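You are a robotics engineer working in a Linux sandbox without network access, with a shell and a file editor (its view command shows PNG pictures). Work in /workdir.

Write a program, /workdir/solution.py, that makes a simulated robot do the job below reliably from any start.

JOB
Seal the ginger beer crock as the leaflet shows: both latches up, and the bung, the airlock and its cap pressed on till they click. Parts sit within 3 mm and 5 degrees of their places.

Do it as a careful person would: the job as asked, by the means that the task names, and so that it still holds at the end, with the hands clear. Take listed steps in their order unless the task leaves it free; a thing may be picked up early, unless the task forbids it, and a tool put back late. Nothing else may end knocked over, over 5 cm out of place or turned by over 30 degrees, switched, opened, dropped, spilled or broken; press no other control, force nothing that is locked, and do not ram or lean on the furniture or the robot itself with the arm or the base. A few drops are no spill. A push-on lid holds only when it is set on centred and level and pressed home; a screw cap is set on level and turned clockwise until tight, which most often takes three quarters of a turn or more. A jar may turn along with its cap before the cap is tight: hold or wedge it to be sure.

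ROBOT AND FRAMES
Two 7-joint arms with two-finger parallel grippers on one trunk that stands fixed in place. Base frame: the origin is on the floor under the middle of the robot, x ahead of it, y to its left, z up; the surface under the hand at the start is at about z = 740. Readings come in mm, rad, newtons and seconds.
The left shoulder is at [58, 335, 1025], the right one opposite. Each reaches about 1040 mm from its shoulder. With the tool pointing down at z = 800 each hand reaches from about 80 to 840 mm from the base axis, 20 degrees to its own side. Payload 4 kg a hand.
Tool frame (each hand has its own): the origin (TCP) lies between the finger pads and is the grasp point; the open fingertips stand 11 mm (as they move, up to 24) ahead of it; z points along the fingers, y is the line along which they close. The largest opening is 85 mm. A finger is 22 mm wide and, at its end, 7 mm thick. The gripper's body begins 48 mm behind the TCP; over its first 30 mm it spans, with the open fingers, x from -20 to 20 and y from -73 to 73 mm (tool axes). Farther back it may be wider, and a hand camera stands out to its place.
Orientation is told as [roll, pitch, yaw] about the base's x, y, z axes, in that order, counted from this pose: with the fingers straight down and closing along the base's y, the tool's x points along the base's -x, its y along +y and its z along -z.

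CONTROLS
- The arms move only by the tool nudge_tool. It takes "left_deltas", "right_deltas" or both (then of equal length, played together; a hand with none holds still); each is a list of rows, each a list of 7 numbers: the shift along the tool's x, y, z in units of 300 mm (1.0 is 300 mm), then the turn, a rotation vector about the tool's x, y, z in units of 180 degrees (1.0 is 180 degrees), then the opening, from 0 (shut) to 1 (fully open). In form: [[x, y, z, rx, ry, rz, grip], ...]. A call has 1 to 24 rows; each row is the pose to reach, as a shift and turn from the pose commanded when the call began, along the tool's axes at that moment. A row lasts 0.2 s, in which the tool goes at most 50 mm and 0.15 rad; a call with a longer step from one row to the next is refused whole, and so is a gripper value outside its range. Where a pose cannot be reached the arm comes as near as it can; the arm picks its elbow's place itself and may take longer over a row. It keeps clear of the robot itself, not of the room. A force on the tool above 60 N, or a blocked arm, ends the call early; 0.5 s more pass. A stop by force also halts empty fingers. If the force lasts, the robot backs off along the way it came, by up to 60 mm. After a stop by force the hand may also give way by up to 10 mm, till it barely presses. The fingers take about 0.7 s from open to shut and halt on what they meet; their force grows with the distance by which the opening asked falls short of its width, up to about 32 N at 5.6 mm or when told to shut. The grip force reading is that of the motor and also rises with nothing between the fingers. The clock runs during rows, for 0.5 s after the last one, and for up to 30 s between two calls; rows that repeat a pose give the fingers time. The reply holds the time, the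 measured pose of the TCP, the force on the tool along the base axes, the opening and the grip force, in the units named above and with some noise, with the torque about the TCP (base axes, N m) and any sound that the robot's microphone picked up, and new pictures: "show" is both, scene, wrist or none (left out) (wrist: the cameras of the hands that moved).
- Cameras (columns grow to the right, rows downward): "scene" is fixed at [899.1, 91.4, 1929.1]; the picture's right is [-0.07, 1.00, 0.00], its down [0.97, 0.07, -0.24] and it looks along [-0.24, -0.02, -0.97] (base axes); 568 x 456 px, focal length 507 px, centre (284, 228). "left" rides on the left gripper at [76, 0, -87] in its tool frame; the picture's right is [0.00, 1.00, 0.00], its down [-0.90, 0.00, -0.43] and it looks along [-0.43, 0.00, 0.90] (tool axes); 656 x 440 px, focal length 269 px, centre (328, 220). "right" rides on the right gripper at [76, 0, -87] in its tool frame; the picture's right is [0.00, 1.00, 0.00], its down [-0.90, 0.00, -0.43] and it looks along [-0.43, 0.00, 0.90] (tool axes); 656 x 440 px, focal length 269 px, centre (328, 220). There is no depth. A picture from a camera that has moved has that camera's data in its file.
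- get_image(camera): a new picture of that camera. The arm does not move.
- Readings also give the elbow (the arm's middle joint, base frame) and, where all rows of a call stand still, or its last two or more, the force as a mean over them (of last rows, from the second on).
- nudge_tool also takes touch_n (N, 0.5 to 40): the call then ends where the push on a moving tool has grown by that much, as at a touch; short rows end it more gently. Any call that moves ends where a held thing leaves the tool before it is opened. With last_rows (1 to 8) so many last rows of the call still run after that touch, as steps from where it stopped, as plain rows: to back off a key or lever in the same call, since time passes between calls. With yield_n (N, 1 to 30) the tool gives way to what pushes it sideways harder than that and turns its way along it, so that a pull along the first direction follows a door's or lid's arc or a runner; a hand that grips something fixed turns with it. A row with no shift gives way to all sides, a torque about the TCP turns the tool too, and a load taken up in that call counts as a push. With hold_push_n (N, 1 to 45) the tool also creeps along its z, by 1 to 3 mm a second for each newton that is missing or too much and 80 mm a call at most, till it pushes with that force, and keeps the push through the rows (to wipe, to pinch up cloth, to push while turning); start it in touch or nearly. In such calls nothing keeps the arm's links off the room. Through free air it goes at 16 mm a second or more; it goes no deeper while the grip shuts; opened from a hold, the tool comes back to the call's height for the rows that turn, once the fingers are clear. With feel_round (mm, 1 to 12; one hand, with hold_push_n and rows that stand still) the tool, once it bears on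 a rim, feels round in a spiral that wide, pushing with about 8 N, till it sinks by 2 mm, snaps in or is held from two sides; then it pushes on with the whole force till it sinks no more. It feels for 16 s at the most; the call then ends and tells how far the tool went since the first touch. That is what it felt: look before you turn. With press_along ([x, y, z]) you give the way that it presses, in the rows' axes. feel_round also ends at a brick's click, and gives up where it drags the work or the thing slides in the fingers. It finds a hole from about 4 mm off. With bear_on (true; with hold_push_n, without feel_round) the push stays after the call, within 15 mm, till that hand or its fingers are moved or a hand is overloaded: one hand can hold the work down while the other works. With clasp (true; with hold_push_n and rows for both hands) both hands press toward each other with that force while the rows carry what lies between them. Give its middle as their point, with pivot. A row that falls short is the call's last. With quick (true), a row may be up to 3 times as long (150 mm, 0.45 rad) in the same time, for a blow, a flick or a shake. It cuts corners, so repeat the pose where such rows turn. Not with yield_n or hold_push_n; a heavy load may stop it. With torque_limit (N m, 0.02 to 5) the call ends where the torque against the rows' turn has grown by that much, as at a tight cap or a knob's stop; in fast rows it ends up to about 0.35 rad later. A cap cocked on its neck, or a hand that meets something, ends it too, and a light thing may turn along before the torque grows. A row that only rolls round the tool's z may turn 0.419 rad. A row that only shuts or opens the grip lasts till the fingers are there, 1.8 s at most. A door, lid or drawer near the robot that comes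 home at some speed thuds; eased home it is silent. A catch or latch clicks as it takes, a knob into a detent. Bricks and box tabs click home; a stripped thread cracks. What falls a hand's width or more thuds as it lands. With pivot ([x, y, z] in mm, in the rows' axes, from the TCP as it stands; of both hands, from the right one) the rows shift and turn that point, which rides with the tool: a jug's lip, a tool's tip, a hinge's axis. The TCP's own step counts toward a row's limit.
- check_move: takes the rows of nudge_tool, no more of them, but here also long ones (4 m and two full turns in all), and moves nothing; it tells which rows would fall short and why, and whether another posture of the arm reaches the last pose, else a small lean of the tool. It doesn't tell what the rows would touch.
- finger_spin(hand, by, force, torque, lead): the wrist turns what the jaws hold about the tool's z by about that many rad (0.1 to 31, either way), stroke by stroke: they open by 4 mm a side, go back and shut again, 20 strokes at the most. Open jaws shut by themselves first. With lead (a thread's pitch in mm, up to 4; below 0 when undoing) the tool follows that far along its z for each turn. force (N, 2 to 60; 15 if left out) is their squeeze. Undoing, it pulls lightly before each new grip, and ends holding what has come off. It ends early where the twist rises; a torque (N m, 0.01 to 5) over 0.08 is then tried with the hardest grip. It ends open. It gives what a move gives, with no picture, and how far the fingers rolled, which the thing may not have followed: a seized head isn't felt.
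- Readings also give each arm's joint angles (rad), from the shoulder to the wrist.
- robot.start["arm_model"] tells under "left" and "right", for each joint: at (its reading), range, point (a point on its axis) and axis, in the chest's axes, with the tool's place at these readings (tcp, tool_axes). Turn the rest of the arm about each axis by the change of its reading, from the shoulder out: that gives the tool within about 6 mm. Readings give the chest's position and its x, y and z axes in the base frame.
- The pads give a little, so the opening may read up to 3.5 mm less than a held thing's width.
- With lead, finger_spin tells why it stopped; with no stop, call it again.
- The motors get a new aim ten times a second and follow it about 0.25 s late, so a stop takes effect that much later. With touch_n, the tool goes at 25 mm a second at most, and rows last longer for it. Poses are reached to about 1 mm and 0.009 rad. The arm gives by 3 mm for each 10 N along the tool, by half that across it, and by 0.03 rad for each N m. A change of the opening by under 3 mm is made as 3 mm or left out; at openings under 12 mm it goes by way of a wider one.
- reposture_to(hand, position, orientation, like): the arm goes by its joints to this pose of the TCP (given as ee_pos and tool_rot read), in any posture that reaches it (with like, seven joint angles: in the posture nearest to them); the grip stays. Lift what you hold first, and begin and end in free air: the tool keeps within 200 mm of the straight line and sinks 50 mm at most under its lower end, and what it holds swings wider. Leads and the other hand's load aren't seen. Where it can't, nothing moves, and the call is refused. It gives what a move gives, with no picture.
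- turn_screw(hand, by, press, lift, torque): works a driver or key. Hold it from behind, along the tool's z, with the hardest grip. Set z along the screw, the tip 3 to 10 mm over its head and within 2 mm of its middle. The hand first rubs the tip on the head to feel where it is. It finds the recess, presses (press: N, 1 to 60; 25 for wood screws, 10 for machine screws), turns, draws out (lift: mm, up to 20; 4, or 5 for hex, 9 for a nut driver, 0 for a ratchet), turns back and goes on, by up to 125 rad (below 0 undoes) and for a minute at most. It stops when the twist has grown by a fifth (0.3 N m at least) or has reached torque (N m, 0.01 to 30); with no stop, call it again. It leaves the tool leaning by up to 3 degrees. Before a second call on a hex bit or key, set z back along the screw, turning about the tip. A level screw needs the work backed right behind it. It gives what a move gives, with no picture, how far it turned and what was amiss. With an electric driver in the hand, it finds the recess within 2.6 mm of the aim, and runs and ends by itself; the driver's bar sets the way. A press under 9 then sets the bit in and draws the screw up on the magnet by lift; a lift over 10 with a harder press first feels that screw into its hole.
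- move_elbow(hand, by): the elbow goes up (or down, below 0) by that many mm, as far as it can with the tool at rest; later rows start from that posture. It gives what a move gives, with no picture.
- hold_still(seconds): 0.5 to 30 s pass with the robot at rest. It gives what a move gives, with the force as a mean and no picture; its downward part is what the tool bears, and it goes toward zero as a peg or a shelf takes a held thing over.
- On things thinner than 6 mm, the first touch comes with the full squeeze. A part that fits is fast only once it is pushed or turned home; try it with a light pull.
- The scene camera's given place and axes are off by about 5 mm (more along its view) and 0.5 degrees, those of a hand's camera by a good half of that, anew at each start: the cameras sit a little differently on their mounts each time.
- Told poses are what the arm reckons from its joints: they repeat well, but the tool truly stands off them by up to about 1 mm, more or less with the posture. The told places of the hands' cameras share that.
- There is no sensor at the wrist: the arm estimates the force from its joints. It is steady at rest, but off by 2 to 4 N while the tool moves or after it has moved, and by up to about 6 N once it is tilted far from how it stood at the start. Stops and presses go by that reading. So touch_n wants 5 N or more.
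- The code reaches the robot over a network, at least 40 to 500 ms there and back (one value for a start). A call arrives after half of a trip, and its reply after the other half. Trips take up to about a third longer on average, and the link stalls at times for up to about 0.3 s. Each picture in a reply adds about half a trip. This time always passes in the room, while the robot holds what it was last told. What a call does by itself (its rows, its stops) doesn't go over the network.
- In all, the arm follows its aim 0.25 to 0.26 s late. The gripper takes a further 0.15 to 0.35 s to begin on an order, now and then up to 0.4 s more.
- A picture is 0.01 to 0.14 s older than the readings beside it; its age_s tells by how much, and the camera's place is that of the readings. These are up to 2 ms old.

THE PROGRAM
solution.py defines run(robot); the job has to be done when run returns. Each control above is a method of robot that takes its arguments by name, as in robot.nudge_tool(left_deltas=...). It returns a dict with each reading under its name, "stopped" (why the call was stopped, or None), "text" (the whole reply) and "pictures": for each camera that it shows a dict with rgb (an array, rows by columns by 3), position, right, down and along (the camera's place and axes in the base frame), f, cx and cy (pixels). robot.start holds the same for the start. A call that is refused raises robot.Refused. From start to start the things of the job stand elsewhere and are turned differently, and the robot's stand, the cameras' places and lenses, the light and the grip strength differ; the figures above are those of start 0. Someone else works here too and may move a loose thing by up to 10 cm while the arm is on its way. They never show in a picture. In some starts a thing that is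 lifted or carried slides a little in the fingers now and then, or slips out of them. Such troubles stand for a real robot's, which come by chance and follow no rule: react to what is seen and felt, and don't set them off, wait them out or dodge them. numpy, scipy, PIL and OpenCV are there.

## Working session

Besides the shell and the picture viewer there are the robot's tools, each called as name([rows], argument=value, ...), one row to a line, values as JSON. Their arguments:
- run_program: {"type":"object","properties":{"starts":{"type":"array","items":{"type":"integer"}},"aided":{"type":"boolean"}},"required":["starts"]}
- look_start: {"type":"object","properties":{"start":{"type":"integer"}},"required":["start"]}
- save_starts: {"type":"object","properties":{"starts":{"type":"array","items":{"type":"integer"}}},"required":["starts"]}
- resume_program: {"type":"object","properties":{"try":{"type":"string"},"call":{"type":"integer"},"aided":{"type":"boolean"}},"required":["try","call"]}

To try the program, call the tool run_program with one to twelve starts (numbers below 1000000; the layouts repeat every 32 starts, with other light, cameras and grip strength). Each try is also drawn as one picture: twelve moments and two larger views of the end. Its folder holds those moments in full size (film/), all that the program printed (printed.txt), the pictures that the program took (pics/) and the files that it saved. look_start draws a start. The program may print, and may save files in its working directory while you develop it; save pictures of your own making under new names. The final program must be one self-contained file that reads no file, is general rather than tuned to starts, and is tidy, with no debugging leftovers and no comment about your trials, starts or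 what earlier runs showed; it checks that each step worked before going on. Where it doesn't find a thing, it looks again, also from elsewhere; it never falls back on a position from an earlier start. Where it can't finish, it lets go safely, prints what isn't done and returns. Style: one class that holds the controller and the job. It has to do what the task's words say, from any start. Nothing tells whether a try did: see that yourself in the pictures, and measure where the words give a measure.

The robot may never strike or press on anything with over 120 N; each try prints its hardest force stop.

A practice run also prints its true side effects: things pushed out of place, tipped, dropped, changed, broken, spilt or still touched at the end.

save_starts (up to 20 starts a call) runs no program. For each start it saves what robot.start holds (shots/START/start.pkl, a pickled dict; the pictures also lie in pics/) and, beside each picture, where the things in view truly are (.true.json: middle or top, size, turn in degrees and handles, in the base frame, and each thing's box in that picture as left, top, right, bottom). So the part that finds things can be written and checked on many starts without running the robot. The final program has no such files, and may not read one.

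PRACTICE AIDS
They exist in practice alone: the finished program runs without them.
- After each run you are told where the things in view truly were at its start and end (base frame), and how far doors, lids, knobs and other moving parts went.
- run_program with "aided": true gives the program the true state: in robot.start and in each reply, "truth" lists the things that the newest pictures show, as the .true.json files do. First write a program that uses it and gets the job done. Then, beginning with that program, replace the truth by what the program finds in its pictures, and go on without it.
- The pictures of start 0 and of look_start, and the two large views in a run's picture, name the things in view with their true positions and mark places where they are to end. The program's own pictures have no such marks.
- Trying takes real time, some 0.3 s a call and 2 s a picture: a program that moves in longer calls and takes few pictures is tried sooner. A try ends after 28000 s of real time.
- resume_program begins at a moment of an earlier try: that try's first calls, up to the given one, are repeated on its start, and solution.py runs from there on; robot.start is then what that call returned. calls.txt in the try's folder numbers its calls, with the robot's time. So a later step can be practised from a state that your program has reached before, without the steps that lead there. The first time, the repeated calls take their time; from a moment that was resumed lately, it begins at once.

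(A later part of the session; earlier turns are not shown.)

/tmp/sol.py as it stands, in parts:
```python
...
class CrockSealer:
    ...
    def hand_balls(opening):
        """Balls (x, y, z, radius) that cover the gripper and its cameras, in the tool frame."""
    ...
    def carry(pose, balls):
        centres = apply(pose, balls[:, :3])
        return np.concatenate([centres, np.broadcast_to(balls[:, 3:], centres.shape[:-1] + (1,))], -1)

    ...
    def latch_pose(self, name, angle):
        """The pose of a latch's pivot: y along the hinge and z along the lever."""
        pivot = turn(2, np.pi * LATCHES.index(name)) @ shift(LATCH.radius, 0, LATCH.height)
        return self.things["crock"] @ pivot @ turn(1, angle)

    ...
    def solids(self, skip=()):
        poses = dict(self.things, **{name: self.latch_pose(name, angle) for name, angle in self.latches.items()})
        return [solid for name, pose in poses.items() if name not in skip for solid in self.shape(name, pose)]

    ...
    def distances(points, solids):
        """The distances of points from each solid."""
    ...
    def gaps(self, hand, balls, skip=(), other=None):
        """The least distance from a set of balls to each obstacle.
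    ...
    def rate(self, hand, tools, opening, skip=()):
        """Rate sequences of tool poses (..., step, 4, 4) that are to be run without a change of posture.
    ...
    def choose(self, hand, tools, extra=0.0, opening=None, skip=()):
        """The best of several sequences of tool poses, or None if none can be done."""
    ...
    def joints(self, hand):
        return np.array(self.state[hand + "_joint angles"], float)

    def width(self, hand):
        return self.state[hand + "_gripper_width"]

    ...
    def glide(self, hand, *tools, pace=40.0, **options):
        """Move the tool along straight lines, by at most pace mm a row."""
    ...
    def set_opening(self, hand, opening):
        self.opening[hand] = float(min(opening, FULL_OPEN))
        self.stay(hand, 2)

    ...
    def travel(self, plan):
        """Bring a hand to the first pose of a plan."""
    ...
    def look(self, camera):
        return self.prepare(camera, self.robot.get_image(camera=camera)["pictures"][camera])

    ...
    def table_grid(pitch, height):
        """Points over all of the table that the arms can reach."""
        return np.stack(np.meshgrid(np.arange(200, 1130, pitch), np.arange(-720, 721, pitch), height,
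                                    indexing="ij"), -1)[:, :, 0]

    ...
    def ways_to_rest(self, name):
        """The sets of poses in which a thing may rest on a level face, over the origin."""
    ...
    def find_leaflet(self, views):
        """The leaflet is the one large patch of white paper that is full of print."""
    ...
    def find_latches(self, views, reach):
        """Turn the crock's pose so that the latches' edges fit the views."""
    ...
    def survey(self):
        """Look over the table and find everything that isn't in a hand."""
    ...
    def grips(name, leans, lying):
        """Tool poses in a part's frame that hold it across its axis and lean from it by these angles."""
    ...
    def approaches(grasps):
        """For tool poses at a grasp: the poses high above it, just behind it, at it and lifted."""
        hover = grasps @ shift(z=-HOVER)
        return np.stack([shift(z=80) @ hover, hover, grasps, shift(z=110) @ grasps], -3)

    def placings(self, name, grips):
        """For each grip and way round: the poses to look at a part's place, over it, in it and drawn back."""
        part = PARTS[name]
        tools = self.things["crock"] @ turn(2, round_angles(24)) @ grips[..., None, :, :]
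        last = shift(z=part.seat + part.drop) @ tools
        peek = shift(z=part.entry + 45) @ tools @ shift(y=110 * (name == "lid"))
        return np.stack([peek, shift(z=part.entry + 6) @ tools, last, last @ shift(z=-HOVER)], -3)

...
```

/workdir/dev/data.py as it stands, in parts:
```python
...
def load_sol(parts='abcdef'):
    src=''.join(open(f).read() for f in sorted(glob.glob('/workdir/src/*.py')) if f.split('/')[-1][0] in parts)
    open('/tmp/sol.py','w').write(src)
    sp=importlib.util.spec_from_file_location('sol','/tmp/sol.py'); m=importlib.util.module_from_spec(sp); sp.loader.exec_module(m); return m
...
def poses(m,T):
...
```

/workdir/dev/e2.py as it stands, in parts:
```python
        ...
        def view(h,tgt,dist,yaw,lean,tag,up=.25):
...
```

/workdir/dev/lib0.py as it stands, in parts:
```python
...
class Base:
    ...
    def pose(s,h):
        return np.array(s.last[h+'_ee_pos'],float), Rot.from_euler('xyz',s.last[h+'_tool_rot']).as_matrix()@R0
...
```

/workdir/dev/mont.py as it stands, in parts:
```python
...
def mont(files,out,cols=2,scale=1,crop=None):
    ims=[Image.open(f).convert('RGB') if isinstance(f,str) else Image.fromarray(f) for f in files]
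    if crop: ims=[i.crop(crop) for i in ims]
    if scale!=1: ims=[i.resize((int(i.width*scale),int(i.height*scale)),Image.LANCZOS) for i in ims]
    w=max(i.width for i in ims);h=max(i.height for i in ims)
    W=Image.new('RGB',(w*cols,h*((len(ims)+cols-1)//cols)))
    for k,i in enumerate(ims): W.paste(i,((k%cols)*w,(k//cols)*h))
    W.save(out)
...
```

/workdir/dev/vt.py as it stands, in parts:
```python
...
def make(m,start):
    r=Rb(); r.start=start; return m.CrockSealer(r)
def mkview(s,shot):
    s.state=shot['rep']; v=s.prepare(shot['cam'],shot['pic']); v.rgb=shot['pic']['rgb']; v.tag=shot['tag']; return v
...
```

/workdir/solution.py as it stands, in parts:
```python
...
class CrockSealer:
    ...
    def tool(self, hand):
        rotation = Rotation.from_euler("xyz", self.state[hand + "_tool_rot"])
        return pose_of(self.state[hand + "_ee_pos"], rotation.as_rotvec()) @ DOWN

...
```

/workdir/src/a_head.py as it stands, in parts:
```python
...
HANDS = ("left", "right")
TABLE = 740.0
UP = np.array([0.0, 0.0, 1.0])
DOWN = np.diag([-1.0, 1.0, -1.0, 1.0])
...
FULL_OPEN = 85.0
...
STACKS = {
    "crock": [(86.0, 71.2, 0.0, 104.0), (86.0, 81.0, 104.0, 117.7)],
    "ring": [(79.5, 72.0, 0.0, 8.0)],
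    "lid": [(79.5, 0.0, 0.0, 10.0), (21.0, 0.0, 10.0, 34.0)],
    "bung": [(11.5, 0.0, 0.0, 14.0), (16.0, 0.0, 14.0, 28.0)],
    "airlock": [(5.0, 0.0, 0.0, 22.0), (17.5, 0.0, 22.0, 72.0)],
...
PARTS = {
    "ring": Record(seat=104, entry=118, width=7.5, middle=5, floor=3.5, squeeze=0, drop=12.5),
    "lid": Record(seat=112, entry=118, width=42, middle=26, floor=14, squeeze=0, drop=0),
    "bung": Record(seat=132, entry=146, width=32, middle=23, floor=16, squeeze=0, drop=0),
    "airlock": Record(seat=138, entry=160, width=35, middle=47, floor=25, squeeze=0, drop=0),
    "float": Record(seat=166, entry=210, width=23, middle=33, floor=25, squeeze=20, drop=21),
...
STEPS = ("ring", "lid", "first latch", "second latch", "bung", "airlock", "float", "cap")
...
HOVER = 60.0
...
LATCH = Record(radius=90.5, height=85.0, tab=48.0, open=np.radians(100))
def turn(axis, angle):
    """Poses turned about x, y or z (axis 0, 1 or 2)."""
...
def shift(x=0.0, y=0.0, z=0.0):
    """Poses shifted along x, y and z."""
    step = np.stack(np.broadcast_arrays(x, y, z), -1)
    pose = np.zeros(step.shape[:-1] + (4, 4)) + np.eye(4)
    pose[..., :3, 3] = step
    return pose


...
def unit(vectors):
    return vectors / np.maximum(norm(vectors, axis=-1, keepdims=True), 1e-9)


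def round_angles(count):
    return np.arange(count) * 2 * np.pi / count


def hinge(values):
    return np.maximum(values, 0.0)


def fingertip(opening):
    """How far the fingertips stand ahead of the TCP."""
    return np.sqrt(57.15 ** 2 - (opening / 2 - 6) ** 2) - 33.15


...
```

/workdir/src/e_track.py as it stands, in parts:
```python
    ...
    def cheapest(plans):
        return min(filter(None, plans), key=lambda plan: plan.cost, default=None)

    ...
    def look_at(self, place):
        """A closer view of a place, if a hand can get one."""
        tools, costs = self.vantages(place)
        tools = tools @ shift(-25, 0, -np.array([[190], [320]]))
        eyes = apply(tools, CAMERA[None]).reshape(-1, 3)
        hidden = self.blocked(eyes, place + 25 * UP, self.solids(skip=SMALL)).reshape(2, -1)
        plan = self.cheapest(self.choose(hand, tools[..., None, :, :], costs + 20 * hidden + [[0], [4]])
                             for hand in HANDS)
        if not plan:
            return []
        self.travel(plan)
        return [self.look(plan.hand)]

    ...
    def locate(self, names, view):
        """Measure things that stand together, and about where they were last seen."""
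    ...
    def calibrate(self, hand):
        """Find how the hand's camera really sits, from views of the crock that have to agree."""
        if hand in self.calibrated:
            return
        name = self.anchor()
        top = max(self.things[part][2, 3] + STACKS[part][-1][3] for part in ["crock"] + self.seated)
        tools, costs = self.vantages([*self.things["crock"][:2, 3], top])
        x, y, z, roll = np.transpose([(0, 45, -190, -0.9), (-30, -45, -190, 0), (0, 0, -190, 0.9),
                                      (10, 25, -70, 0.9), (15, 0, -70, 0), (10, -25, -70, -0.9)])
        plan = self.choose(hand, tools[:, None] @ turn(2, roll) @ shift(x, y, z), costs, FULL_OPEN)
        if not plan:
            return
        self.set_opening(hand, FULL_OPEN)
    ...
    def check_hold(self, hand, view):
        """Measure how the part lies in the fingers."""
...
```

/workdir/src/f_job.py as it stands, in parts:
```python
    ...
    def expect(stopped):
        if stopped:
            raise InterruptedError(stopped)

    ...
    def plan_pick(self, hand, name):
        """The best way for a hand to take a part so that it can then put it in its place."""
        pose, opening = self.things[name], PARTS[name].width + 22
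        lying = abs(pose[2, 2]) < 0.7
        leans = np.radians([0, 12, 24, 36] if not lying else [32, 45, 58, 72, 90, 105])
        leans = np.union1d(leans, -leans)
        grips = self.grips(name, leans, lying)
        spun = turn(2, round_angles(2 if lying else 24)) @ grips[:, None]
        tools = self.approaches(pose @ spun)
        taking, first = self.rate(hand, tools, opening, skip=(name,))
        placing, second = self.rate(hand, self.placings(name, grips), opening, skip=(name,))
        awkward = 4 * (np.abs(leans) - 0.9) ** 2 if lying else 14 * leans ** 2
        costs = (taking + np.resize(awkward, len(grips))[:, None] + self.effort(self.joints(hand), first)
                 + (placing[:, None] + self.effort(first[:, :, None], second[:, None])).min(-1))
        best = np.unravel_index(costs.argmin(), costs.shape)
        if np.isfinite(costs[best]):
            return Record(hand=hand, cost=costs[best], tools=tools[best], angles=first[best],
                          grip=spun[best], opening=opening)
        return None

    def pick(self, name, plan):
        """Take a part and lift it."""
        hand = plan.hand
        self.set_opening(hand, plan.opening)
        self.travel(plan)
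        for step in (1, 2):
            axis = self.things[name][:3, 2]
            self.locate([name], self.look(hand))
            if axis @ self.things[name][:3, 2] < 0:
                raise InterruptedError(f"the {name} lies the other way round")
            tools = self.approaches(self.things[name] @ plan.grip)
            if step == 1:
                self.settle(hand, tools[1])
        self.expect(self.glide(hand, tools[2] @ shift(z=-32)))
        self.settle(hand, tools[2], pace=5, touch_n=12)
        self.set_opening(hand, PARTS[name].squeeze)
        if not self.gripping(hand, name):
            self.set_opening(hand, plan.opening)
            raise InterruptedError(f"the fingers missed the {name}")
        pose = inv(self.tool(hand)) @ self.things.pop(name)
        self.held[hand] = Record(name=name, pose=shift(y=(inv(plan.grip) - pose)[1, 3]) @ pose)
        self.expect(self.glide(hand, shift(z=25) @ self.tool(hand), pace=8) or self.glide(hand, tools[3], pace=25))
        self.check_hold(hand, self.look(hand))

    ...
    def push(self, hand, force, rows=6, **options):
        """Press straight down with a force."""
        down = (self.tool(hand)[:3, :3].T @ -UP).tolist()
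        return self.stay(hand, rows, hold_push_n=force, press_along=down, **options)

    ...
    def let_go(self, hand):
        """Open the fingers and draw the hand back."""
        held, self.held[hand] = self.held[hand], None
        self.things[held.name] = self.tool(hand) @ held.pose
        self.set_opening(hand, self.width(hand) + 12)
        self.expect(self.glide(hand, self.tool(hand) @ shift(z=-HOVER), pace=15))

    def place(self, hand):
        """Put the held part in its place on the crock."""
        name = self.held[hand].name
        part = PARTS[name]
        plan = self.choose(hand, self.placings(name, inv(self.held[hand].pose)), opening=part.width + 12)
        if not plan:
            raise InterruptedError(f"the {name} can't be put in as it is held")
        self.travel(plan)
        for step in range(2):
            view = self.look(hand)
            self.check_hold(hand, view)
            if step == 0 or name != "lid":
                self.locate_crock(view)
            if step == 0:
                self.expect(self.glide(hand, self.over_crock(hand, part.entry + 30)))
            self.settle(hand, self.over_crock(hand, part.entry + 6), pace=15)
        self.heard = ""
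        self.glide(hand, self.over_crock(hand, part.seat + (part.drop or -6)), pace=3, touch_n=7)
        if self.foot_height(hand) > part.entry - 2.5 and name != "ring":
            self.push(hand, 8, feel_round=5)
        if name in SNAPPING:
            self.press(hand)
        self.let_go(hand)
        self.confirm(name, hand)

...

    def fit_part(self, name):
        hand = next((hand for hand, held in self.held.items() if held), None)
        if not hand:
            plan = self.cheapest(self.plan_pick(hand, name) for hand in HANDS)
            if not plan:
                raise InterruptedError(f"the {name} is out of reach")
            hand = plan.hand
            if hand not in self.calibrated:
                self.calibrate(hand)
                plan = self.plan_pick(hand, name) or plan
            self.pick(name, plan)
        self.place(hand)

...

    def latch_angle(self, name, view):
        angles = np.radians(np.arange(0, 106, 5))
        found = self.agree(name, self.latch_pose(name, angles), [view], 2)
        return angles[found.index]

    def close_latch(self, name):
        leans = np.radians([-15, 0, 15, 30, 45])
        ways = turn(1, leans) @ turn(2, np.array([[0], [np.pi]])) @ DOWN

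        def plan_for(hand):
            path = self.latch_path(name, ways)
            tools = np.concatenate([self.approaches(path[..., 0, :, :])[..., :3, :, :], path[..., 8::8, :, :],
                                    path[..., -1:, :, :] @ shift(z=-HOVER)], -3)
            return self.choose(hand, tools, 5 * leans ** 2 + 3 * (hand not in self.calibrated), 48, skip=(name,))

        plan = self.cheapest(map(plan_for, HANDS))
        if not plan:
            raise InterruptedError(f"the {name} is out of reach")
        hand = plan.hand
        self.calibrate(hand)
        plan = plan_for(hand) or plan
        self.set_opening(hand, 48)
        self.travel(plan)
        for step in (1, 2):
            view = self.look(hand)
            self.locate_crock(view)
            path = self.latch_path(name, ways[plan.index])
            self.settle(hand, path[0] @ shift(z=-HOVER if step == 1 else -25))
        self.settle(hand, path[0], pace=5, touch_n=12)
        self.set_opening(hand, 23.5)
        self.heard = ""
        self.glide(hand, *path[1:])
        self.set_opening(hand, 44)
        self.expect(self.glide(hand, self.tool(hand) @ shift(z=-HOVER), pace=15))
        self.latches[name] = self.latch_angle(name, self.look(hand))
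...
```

```bash
cd /workdir; cat > t13.py <<'E'
from dev.vt import *
m=load_sol()
def setup(st):
    start,S=survey(st); T=S[0]['T']; P=poses(m,T); s=make(m,start)
    try: s.things,s.latches=pickle.load(open(f'/tmp/th{st}.pkl','rb'))
    except FileNotFoundError:
        V=[mkview(s,x) for x in S if x['tag']!='park' or x['cam']=='scene']
        s.things['leaflet']=s.find_leaflet(V).pose
        for n in P:
            if n!='leaflet': s.things[n]=P[n]
        s.find_latches(V,5); pickle.dump((s.things,s.latches),open(f'/tmp/th{st}.pkl','wb'))
    s.state=S[-1]['rep']; s.surveyed=True; s.parked={h:s.joints(h) for h in m.HANDS}
    return s,S
def seat(s,ns):
    for n in ns:
        if n in m.LATCHES: s.latches[n]=0
        else: s.things[n]=s.things['crock']@m.shift(z=m.PARTS[n].seat); s.seated.append(n)
if __name__=='__main__':
  I=[]
  for st in (34,35,36,40,44,47,49,52,53,61,62,63):
    s,S=setup(st); seat(s,m.STEPS[:5]); pose=s.things['airlock']
    leans=np.radians([20,32,45,58,72,90,105,120,135,150]); leans=np.union1d(leans,-leans)
    G=s.grips('airlock',leans,True); tools=s.approaches(pose@m.turn(2,m.round_angles(2))@G[:,None])
    print(st,pose[:2,3].round(),np.degrees(np.arctan2(pose[1,2],pose[0,2])).round())
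    for h in m.HANDS:
        c,_=s.rate(h,tools,57,skip=('airlock',)); p,_=s.rate(h,s.placings('airlock',G),57,skip=('airlock',))
        print('   ',h[0],'pick',' '.join('%d:%.0f'%(round(np.degrees(l)),x) for l,x in zip(leans,c.min(1)) if x<99),' place',' '.join('%d'%round(np.degrees(l)) for l,x in zip(leans,p.min(1)) if x<99))
    I.append([x for x in S if x['tag']=='out'][1]['pic']['rgb'][:330])
  mont(I,'m.png',3,.8)
E
OMP_NUM_THREADS=1 python3 t13.py
```

```text
34 [788. -25.] 39.0
    l pick   place -72 -58 -45 -32 -20 20 32 45 58 72 90
    r pick -135:6 -120:3 120:2 135:3 150:4  place -72 -58 -45 -32 -20 20 32 45 58 72 90
35 [ 859. -235.] -127.0
    l pick   place -72 -58 -45 -32 -20 20 32 45 58 72 90
    r pick   place -72 -58 -45 -32 -20 20 32 45 58 72 90
36 [ 907. -246.] -92.0
    l pick   place -72 -58 -45 -32 -20 20 32 45 58 72 90
    r pick   place -72 -58 -45 -32 -20 20 32 45 58 72 90
40 [ 759. -104.] -67.0
    l pick -135:5 135:5 150:5  place -72 -58 -45 -32 -20 20 32 45 58 72 90
    r pick   place -72 -58 -45 -32 -20 20 32 45 58 72 90
44 [813. 146.] -103.0
    l pick   place -72 -58 -45 -32 -20 20 32 45 58 72 90
    r pick   place -72 -58 -45 -32 -20 20 32 45 58 72 90
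47 [ 717. -170.] -176.0
    l pick   place -72 -58 -45 -32 -20 20 32 45 58 72 90
    r pick -90:6  place -72 -58 -45 -32 -20 20 32 45 58 72 90
49 [ 725. -304.] -38.0
    l pick 150:6  place -72 -58 -45 -32 -20 20 32 45 58 72 90
    r pick -135:4 -120:2 -105:2 105:2 120:2 135:2 150:4  place -72 -58 -45 -32 -20 20 32 45 58 72 90
52 [ 784. -362.] -3.0
    l pick   place -72 -58 -45 -32 -20 20 32 45 58 72 90
    r pick -120:3 -105:3 105:3 120:3 135:3 150:5  place -72 -58 -45 -32 -20 20 32 45 58 72 90
53 [725. 240.] -35.0
    l pick -135:4 -120:3 -105:3 105:2 120:3 135:4  place -72 -58 -45 -32 -20 20 32 45 58 72 90
    r pick   place -72 -58 -45 -32 -20 20 32 45 58 72 90
61 [ 955. -397.] -17.0
    l pick   place -72 -58 -45 -32 -20 20 32 45 58 72 90
    r pick -135:6 135:5 150:3  place -72 -58 -45 -32 -20 20 32 45 58 72 90
62 [806.  27.] 76.0
    l pick   place -72 -58 -45 -32 -20 20 32 45 58 72 90
    r pick 150:4  place -72 -58 -45 -32 -20 20 32 45 58 72 90
63 [748. -10.] 5.0
    l pick 120:2  place -72 -58 -45 -32 -20 20 32 45 58 72 90
    r pick 120:2  place -72 -58 -45 -32 -20 20 32 45 58 72 90
```

View /workdir/m.png

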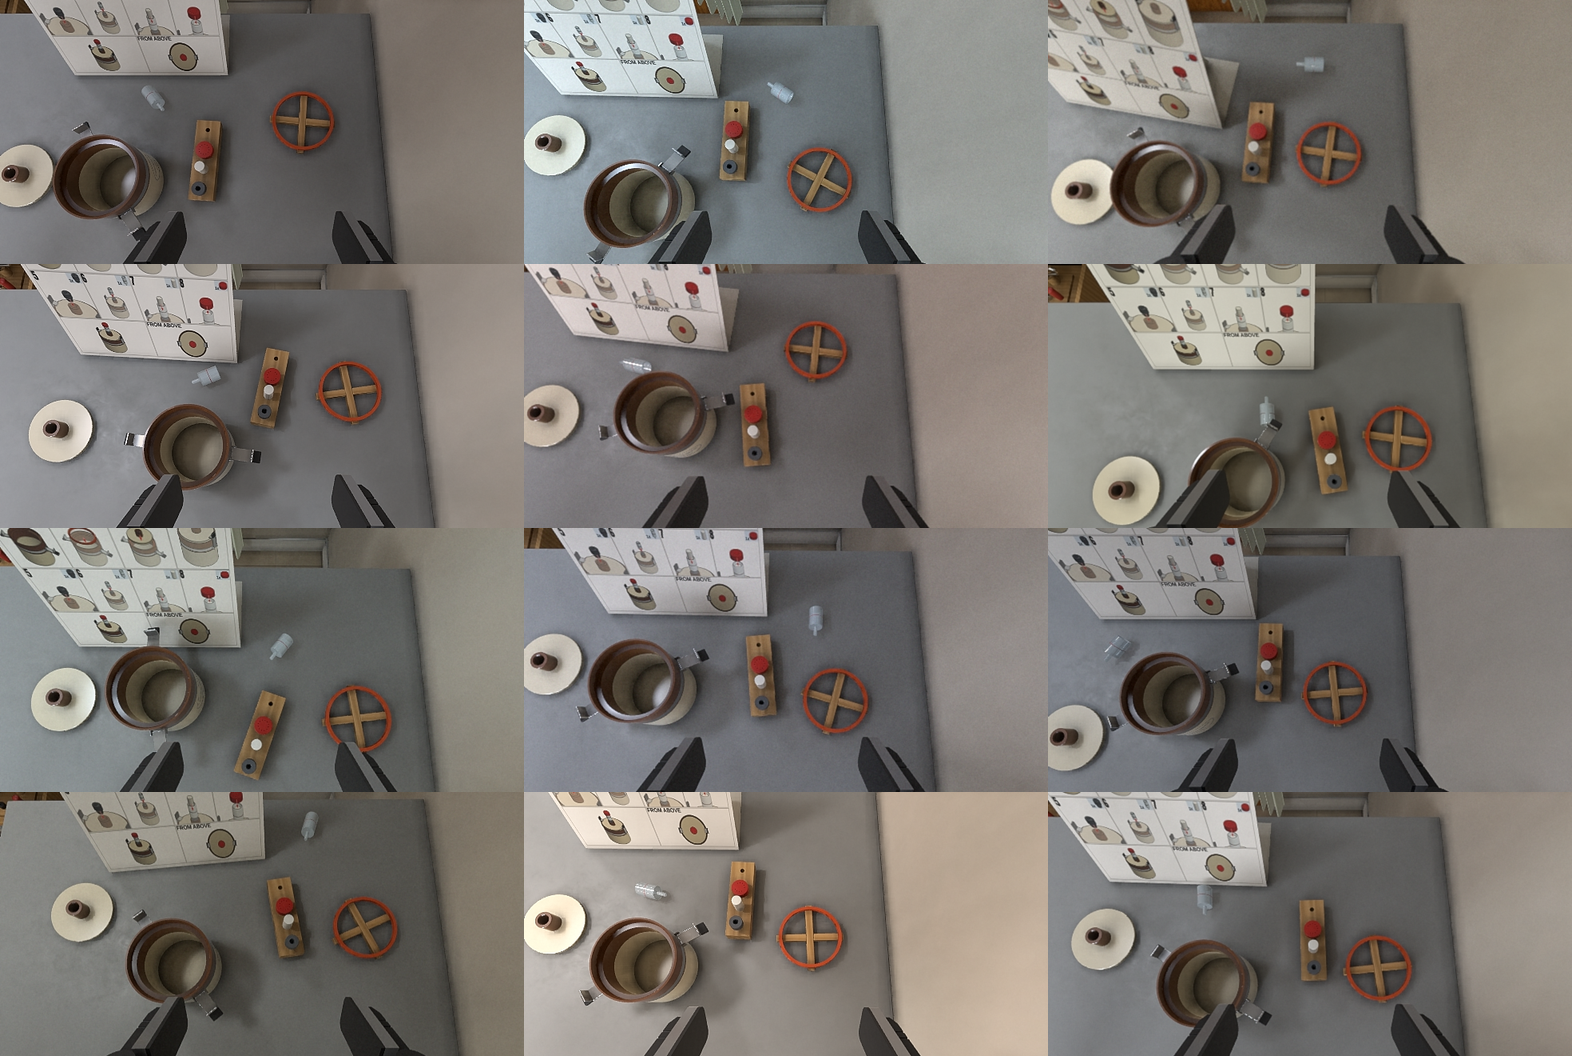

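```bash
cd /workdir; python3 - <<'E'
s=open('/workdir/src/f_job.py').read()
s=s.replace('''    def pick(self, name, plan):''','''    def plan_fetch(self, hand, name):
        """The best way for a hand to take a part by any grip, only to lay it down elsewhere."""
        pose, length = self.things[name], STACKS[name][-1][3]
        lying = abs(pose[2, 2]) < 0.7
        leans = np.radians(np.arange(30, 151, 15) if lying else np.arange(0, 61, 15))
        across = turn(2, round_angles(2 if lying else 24))[:, None] @ self.grips(name, np.append(leans, -leans), lying)
        options = [(across, PARTS[name].width + 22, 0)]
        if lying and name == "airlock":
            ends = turn(2, round_angles(36))[:, None] @ turn(0, np.array([1, -1]) * np.pi / 2) @ DOWN
            options.append((shift(z=length / 2) @ ends @ shift(z=8 - fingertip(length)), FULL_OPEN, 3))
        plans = []
        for grips, opening, cost in options:
            plan = self.choose(hand, self.approaches(pose @ grips), cost + 5 * (1 + (pose @ grips)[..., 2, 2]),
                               opening, skip=(name,))
            if plan:
                plans.append(Record(**vars(plan), grip=grips[plan.index], opening=opening))
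        return self.cheapest(plans)

    def pick(self, name, plan):''')
s=s.replace('''    def place(self, hand):''','''    def set_down(self, hand):
        """Lay the held part on a free spot of the table that is easy to reach."""
        held = self.held[hand]
        spots = self.table_grid(60.0, TABLE)[3:-5, 5:-5].reshape(-1, 3)
        room = np.min(self.distances(spots + 20 * UP, self.solids()), 0) - STACKS[held.name][-1][0]
        costs = norm(spots[:, :2] - [500, self.arms[hand].side * 280], axis=1) / 60 + hinge(150 - room) / 10
        best = np.argsort(np.where(room > 50, costs, np.inf))[:6]
        ways = self.ways_to_rest(held.name)[0]
        poses = shift(*spots[best].T)[:, None, None] @ ways[:, None] @ turn(2, round_angles(24))
        tools = poses @ inv(held.pose)
        toward = unit(self.arms[hand].shoulder[:2] - spots[best, :2])
        costs = (costs[best, None, None] + 5 * (1 + tools[..., 2, 2])
                 - 2 * (poses[..., :2, 2] * toward[:, None, None]).sum(-1))
        plan = self.choose(hand, np.stack([shift(z=130) @ tools, tools, tools @ shift(z=-HOVER)], -3), costs,
                           min(self.width(hand) + 12, FULL_OPEN))
        if not plan:
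            raise InterruptedError(f"no room to lay the {held.name} down")
        self.travel(plan)
        self.check_hold(hand, self.look(hand))
        self.expect(self.glide(hand, shift(z=25) @ plan.tools[1], pace=25))
        self.glide(hand, shift(z=-5) @ plan.tools[1], pace=3, touch_n=6)
        self.push(hand, 2)
        self.let_go(hand)
        self.things[held.name] = poses[plan.index]
        self.locate([held.name], self.look(hand))

    def place(self, hand):''')
s=s.replace('''        if not plan:
            raise InterruptedError(f"the {name} can't be put in as it is held")
''','''        if not plan:
            self.set_down(hand)
            raise InterruptedError(f"the {name} can't be put in as it was held")
''')
i=s.index('    def fit_part'); j=s.index('    def latch_angle')
s=s[:i]+'''    def prepare_hand(self, planner):
        """The better hand's plan, made anew if that hand's camera has first to be calibrated."""
        plan = self.cheapest(map(planner, HANDS))
        if plan and plan.hand not in self.calibrated:
            self.calibrate(plan.hand)
            return planner(plan.hand)
        return plan

    def fit_part(self, name):
        hand = next((hand for hand, held in self.held.items() if held), None)
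        if not hand:
            plan = self.prepare_hand(lambda hand: self.plan_pick(hand, name))
            if not plan:
                plan = self.prepare_hand(lambda hand: self.plan_fetch(hand, name))
                if plan:
                    self.pick(name, plan)
                    self.set_down(plan.hand)
                    plan = self.prepare_hand(lambda hand: self.plan_pick(hand, name))
            if not plan:
                raise InterruptedError(f"the {name} is out of reach")
            hand = plan.hand
            self.pick(name, plan)
        self.place(hand)

    # ------------------------------------------------------------------ latches

    def latch_path(self, name, first, last, roll):
        """Tool poses that carry a latch's tab to where it is shut, leaning at first and at last as given."""
        angles = np.linspace(self.latches[name], np.radians(3), 17)
        leans = np.linspace(first, last, 17, axis=-1)
        tabs = self.latch_pose(name, angles) @ shift(z=LATCH.tab) @ turn(1, leans - angles)
        return tabs @ turn(2, roll)[..., None, :, :] @ DOWN @ shift(z=8 - fingertip(26))

    def plan_latch(self, hand, name):
        leans = np.radians(np.arange(-48, 49, 12))
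        first, last, roll = np.array(list(itertools.product(leans, leans, (0, np.pi)))).T
        path = self.latch_path(name, first, last, roll)
        tools = np.concatenate([self.approaches(path[:, 0])[:, :3], path[:, 4::4], path[:, -1:] @ shift(z=-HOVER)], 1)
        costs = 4 * (first ** 2 + last ** 2) + 2 * hinge(last - first) + 3 * (hand not in self.calibrated)
        plan = self.choose(hand, tools, costs, 48, skip=(name,))
        if plan:
            plan.way = first[plan.index], last[plan.index], roll[plan.index]
        return plan

'''+s[j:]
i=s.index('        leans = np.radians([-15, 0'); j=s.index('        self.set_opening(hand, 48)')
s=s[:i]+'''        plan = self.prepare_hand(lambda hand: self.plan_latch(hand, name))
        if not plan:
            raise InterruptedError(f"the {name} is out of reach")
        hand = plan.hand
'''+s[j:]
s=s.replace("self.latch_path(name, ways[plan.index])","self.latch_path(name, *plan.way)")
s=s.replace("else [32, 45, 58, 72, 90, 105]","else [32, 45, 58, 72, 82, 90]")
open('/workdir/src/f_job.py','w').write(s)
s=open('/workdir/src/e_track.py').read()
s=s.replace('''        if hand in self.calibrated:
            return
''','')
open('/workdir/src/e_track.py','w').write(s)
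E
cat > t12.py <<'E'
from t13 import *
import time
from multiprocessing import Pool
def one(st):
    s,S=setup(st); out=f'{st} '; t=time.time()
    for n in m.STEPS:
        if n in m.LATCHES:
            p=s.cheapest(s.plan_latch(h,n) for h in m.HANDS)
            out+='la NONE|' if not p else 'la %s%.0f %.0f %.0f|'%(p.hand[0],p.cost-3,*np.degrees(p.way[:2]))
        elif n=='airlock':
            p=s.cheapest(s.plan_pick(h,n) for h in m.HANDS)
            if not p: p=s.cheapest(s.plan_fetch(h,n) for h in m.HANDS); out+='FETCH '
            out+=n[:2]+' NONE|' if not p else '%s %s%.0f %d o%d|'%(n[:2],p.hand[0],p.cost,round(np.degrees(np.arccos(-p.grip[2,2]))),p.opening)
        seat(s,[n])
    return out
if __name__=='__main__':
    sts=[int(a) for a in sys.argv[1:]] or range(32,64)
    cv2.setNumThreads(1)
    with Pool(2) as p: R=p.map(one,sts)
    for o in R: print(o)
E
OMP_NUM_THREADS=1 python3 t12.py
```

```text
32 la l8 -24 -24|la l4 12 12|ai l5 58 o57|
33 la l6 -12 -12|la l4 0 12|ai r9 90 o57|
34 la l5 -12 0|la r4 0 12|FETCH ai r4 120 o57|
35 la l4 0 12|la r5 0 0|FETCH ai r6 90 o85|
36 la r4 0 12|la l5 -12 0|FETCH ai r6 90 o85|
37 la r4 12 12|la l4 12 12|ai l6 82 o57|
38 la l5 0 12|la r4 0 12|ai r5 58 o57|
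39 la l4 12 12|la r4 0 12|ai r6 58 o57|
40 la l4 12 12|la r4 12 12|FETCH ai r6 90 o85|
41 la l5 0 12|la l6 -12 -12|ai r6 58 o57|
42 la r6 -12 -12|la l4 12 12|ai r2 0 o57|
43 la r4 12 12|la l4 12 12|ai r6 82 o57|
44 la r5 12 12|la l4 12 12|FETCH ai l6 90 o85|
45 la r4 12 12|la l4 12 12|ai r15 72 o57|
46 la r4 12 12|la l6 24 24|ai r5 72 o57|
47 la l4 12 12|la r4 12 12|FETCH ai r6 90 o85|
48 la l4 12 12|la NONE|ai r9 90 o57|
49 la r7 -24 -12|la r4 12 12|FETCH ai r4 105 o57|
50 la r8 -24 -12|la l4 12 12|ai r5 45 o57|
51 la l4 0 12|la r4 12 12|ai r10 90 o57|
52 la l4 12 12|la l7 -24 -12|FETCH ai r4 105 o57|
53 la r5 0 12|la l4 12 12|FETCH ai l4 105 o57|
54 la r4 12 12|la r6 -24 -12|ai r12 90 o57|
55 la r4 0 12|la r4 0 0|ai r7 72 o57|
56 la l4 12 12|la r4 12 12|ai r5 58 o57|
57 la r4 12 12|la r6 -24 -12|ai r9 45 o57|
58 la l4 12 12|la r4 0 12|ai r9 72 o57|
59 la r6 -24 -12|la l4 12 12|ai r5 58 o57|
60 la r4 12 12|la l4 12 12|ai r5 72 o57|
61 la r5 -12 -12|la r4 0 12|FETCH ai r8 150 o57|
62 la l4 12 12|la r6 -12 0|FETCH ai l6 90 o85|
63 la r4 0 12|la l5 12 12|FETCH ai l4 120 o57|
```

```bash
cd /workdir; cat > t14.py <<'E'
from t13 import *
s,S=setup(48); seat(s,m.STEPS[:3]); n='second latch'
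print(s.things['crock'][:3,3],s.latch_pose(n,1.745)@[0,0,48,1], s.things['leaflet'][:3,3], list(s.things))
leans = np.radians(np.arange(-48, 49, 12))
for roll in (0,np.pi):
  for l in leans:
    path=s.latch_path(n,l,0.,np.array(roll)); t=s.approaches(path[0])[:3]
    g=s.gaps('left',s.carry(t,s.hand_balls(48)),(n,)); 
    print(round(roll),round(np.degrees(l)),g.min(1).round(),g.argmin(1),[s.rate(h,t[None],48,(n,))[0].round(1) for h in m.HANDS])
mont([x['pic']['rgb'] for x in S if x['tag']=='out']+[S[-1]['pic']['rgb']],'m.png',3,.8)
E
OMP_NUM_THREADS=1 python3 t14.py
```

```text
[675. -19. 740.] [ 719.85 -149.27  816.68    1.  ] [868.53  -4.1  740.  ] ['leaflet', 'crock', 'ring', 'lid', 'bung', 'airlock', 'float', 'cap', 'block', 'rest']
0 -48 [ 43. -17. -26.] [18  8  5] [array([inf]), array([inf])]
0 -36 [ 76.  -2. -26.] [9 9 8] [array([inf]), array([inf])]
0 -24 [ 87.  23. -26.] [8 6 9] [array([inf]), array([inf])]
0 -12 [96. 35.  1.] [8 6 9] [array([inf]), array([inf])]
0 0 [104.  47.  29.] [8 6 9] [array([inf]), array([inf])]
0 12 [111.  59.  44.] [6 6 5] [array([inf]), array([inf])]
0 24 [115.  70.  44.] [6 6 5] [array([inf]), array([inf])]
0 36 [119.  80.  45.] [6 6 5] [array([inf]), array([inf])]
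0 48 [121.  89.  45.] [6 6 5] [array([inf]), array([inf])]
3 -48 [ 67.  -3. -20.] [8 6 9] [array([inf]), array([inf])]
3 -36 [77. 11. -8.] [8 6 9] [array([inf]), array([inf])]
3 -24 [87. 23. 17.] [8 6 8] [array([inf]), array([inf])]
3 -12 [96. 35. 29.] [8 6 6] [array([inf]), array([inf])]
3 0 [104.  47.  40.] [8 6 6] [array([inf]), array([inf])]
3 12 [111.  59.  44.] [6 6 5] [array([inf]), array([inf])]
3 24 [115.  70.  44.] [6 6 5] [array([inf]), array([inf])]
3 36 [119.  80.  45.] [6 6 5] [array([inf]), array([inf])]
3 48 [121.  80.  37.] [ 6 16 16] [array([inf]), array([inf])]
```

View /workdir/m.png

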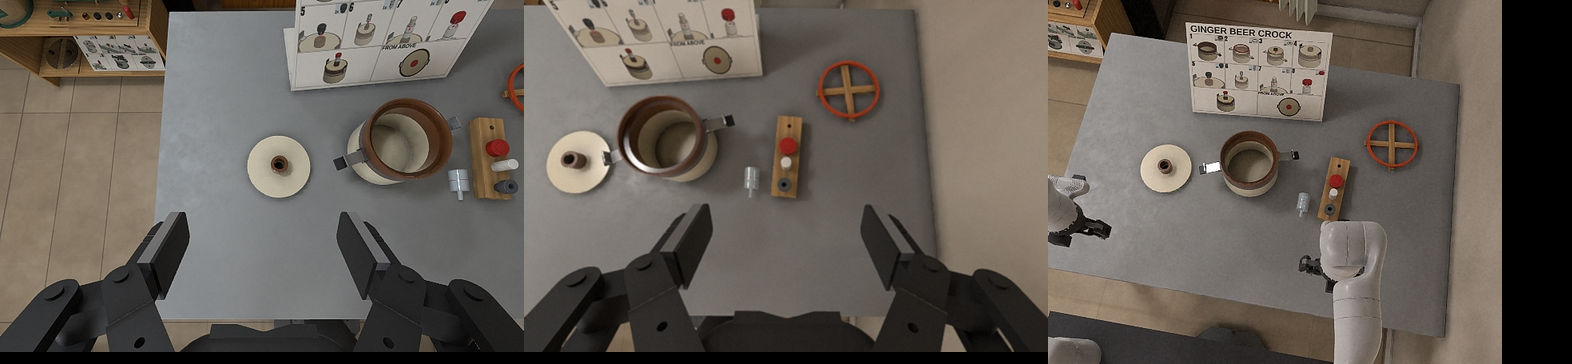

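```bash
cd /workdir; python3 - <<'E'
s=open('/workdir/src/f_job.py').read()
s=s.replace('''    def latch_path(self, name, first, last, roll):
        """Tool poses that carry a latch's tab to where it is shut, leaning at first and at last as given."""''','''    def latch_path(self, name, first, last, side, roll):
        """Tool poses that carry a latch's tab up till it is shut.

        The tool leans outward by the first angle, in the end by the last, and along the hinge by side.
        """''')
s=s.replace("return tabs @ turn(2, roll)[..., None, :, :] @ DOWN","return tabs @ (turn(0, side) @ turn(2, roll))[..., None, :, :] @ DOWN")
s=s.replace('''        leans = np.radians(np.arange(-48, 49, 12))
        first, last, roll = np.array(list(itertools.product(leans, leans, (0, np.pi)))).T
        path = self.latch_path(name, first, last, roll)
''','''        ways = np.radians([(first, first + change, side, roll) for first in range(-36, 37, 12) for change in (-12, 0, 12)
                           for side in (-16, -8, 0, 8, 16) for roll in (0, 180)])
        path = self.latch_path(name, *ways.T)
''')
s=s.replace("costs = 4 * (first ** 2 + last ** 2) + 2 * hinge(last - first) + 3 * (hand not in self.calibrated)","costs = ways ** 2 @ [4, 4, 100, 0] + 2 * (hand not in self.calibrated)")
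s=s.replace("plan.way = first[plan.index], last[plan.index], roll[plan.index]","plan.way = ways[plan.index]")
open('/workdir/src/f_job.py','w').write(s)
E
sed -i "s/%.0f %.0f|'%(p.hand\[0\],p.cost-3,\*np.degrees(p.way\[:2\]))/%.0f %.0f %.0f|'%(p.hand[0],p.cost-2,*np.degrees(p.way[:3]))/" t12.py
OMP_NUM_THREADS=1 python3 t12.py 32 48 50 52 54; python3 - <<'E'
from t13 import *
s,S=setup(48); print(s.arms['right'].lengths,s.arms['right'].shoulder)
E
cat > dev/wrap.py <<'E'


# ---------------------------------------------------------------- development wrapper
import pickle as _pickle, time as _time, traceback as _tb
_NAMES={'stoneware crock':'crock','sealing ring':'ring','crock lid':'lid','rubber bung':'bung','airlock':'airlock','airlock float':'float','airlock cap':'cap','wooden parts block':'block'}
class _Proxy:
    def __init__(s,robot):
        s._r=robot; s.start=robot.start; s.Refused=robot.Refused; s.T={}; s.n=0; s.log=open('log.txt','w'); s._note(robot.start); s.t=0; s.last=None
    def _note(s,rep):
        t=rep.get('truth')
        if t:
            for x in (t['things'] if isinstance(t,dict) else t): s.T[_NAMES.get(x['name'],x['name'])]=x
    def say(s,*a): print(f'[{s.n} t{s.t:.0f}]',*a,file=s.log,flush=True)
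    def __getattr__(s,k):
        f=getattr(s._r,k)
        def g(**kw):
            rep=f(**kw); s.n+=1; s._note(rep); s.t=rep.get('t',s.t); s.last=rep
            if k!='get_image':
                h='left' if ('left_deltas' in kw or kw.get('hand')=='left') else 'right'
                o={a:b for a,b in kw.items() if a in('touch_n','hold_push_n','feel_round')}
                hd=[l for l in rep['text'].splitlines() if 'heard' in l]
                F=np.round(rep[h+'_force']).astype(int).tolist()
                if o or hd or rep['stopped'] or np.abs(F).max()>9: s.say('  ',k[:5],h[0],o or '',np.round(rep[h+'_ee_pos'],1).tolist(),'F',F,'w',rep[h+'_gripper_width'],hd or '',(rep['stopped'] or '')[:90])
            return rep
        return g
def _f(a,d=1): return ' '.join(f'{x:.{d}f}' for x in np.ravel(a))
class _Dev(CrockSealer):
    def __init__(s,robot):
        super().__init__(robot); s.shots=[]; s.say=robot.say
    def snap(s): return _pickle.loads(_pickle.dumps({k:v for k,v in vars(s).items() if k in('opening','held','mount','calibrated','things','seated','fallen','latches','surveyed','parked','free_y','heard')}))
    def prepare(s,camera,picture):
        v=super().prepare(camera,picture); v.id=len(s.shots)
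        s.shots.append(dict(tag='',n=s.robot.n,cam=camera,pic=picture,rep={k:x for k,x in s.state.items() if k not in('pictures','arm_model','truth')},T=dict(s.robot.T),snap=s.snap())); return v
    def err(s,name,pose):
        t=s.robot.T.get(name)
        if not t or name not in STACKS: return ''
        e=(pose@[0,0,STACKS[name][-1][3]/2,1])[:3]-t['centre']
        return f"err {_f(e)} tilt {np.degrees(np.arccos(np.clip(pose[2,2],-1,1))):.1f}/{t['tilt']}"
    def agree(s,*a,**k):
        r=super().agree(*a,**k); s.sc=getattr(s,'sc',[])[-3:]+[r.score]; return r
    def take_in(s,name,views):
        r=super().take_in(name,views); s.say('take_in',name,f'{r:.2f}',_f(s.things[name][:3,3],0) if name in s.things else None,s.err(name,s.things[name]) if name in s.things else ''); return r
    def locate(s,names,view,*a,**k):
        try: return super().locate(names,view,*a,**k)
        finally: s.say(f'#{view.id} locate',names,f'{s.sc[-1]:.2f}',_f(s.things[names[0]][:3,3]),s.err(names[0],s.things[names[0]]))
    def check_hold(s,hand,view):
        old=s.held[hand].pose
        try: return super().check_hold(hand,view)
        finally:
            h=s.held[hand]; s.say(f'#{view.id} hold',h.name,_f(s.sc[-2:],2),'d',_f((h.pose-old)[:3,3]),'w',s.width(hand),s.err(h.name,s.tool(hand)@h.pose))
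    def calibrate(s,hand):
        try: return super().calibrate(hand)
        finally: s.say('calibrate',hand,_f(s.mount[hand][:3]),_f(np.degrees(s.mount[hand][3:]),2),s.err('crock',s.things['crock']))
    def confirm(s,name,hand,*a):
        try: return super().confirm(name,hand,*a)
        finally: s.say(f'#{len(s.shots)-1} confirm',name,_f(s.sc[-2:],2),s.err(name,s.things[name]) if name in s.things else '')
    def latch_angle(s,name,view):
        r=super().latch_angle(name,view); s.say(f'#{view.id} latch',name,f'{np.degrees(r):.0f} {s.sc[-1]:.2f}',[(k,v['now']) for k,v in s.robot.T.items() if 'latch' in k]); return r
    def pick(s,name,plan):
        s.say('pick',name,plan.hand,f'cost {plan.cost:.1f} lean {np.degrees(np.arccos(-plan.grip[2,2])):.0f} open {plan.opening}'); return super().pick(name,plan)
    def recover(s,*a):
        s.say('recover',''.join(_tb.format_exc().splitlines()[-1:])); return super().recover(*a)
    def do(s,step):
        s.say('=====',step,f'cpu {_time.process_time():.0f}'); return super().do(step)
def run(robot):
    s=_Dev(_Proxy(robot))
    try: s.run()
    except Exception: _tb.print_exc()
    finally:
        print('t',s.state['t'],'calls',s.robot.n,'pics',len(s.shots),'seated',len(s.seated))
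        for x in s.shots: x['pic']=dict(x['pic'],rgb=cv2.imencode('.png',np.asarray(x['pic']['rgb']))[1])
        _pickle.dump(s.shots,open('shots.pkl','wb')); _pickle.dump({k:v for k,v in robot.start.items() if k not in('pictures','truth')},open('start.pkl','wb'))
E
cat > mk.sh <<'E'
cd /workdir; if [ "$1" = final ]; then cat src/*.py > solution.py; else cat src/*.py dev/wrap.py > solution.py; fi; python3 -m py_compile solution.py
E
sh mk.sh; df -h /workdir | tail -1; du -sh runs
```

```text
32 la l8 -24 -24 0|la l4 0 12 0|ai l5 58 o57|
48 la l4 0 12 0|la r8 12 24 8|ai r9 90 o57|
50 la r7 -24 -12 0|la l4 0 12 0|ai r5 45 o57|
52 la l4 0 12 0|la l6 -24 -12 0|FETCH ai r4 105 o57|
54 la r4 0 12 0|la r6 -24 -12 0|ai r12 90 o57|
[420.8  314.41 309.5 ] [  60.13 -330.01 1024.7 ]
/dev/vda        252G  2.1G   80G   3% /
594M	runs
```

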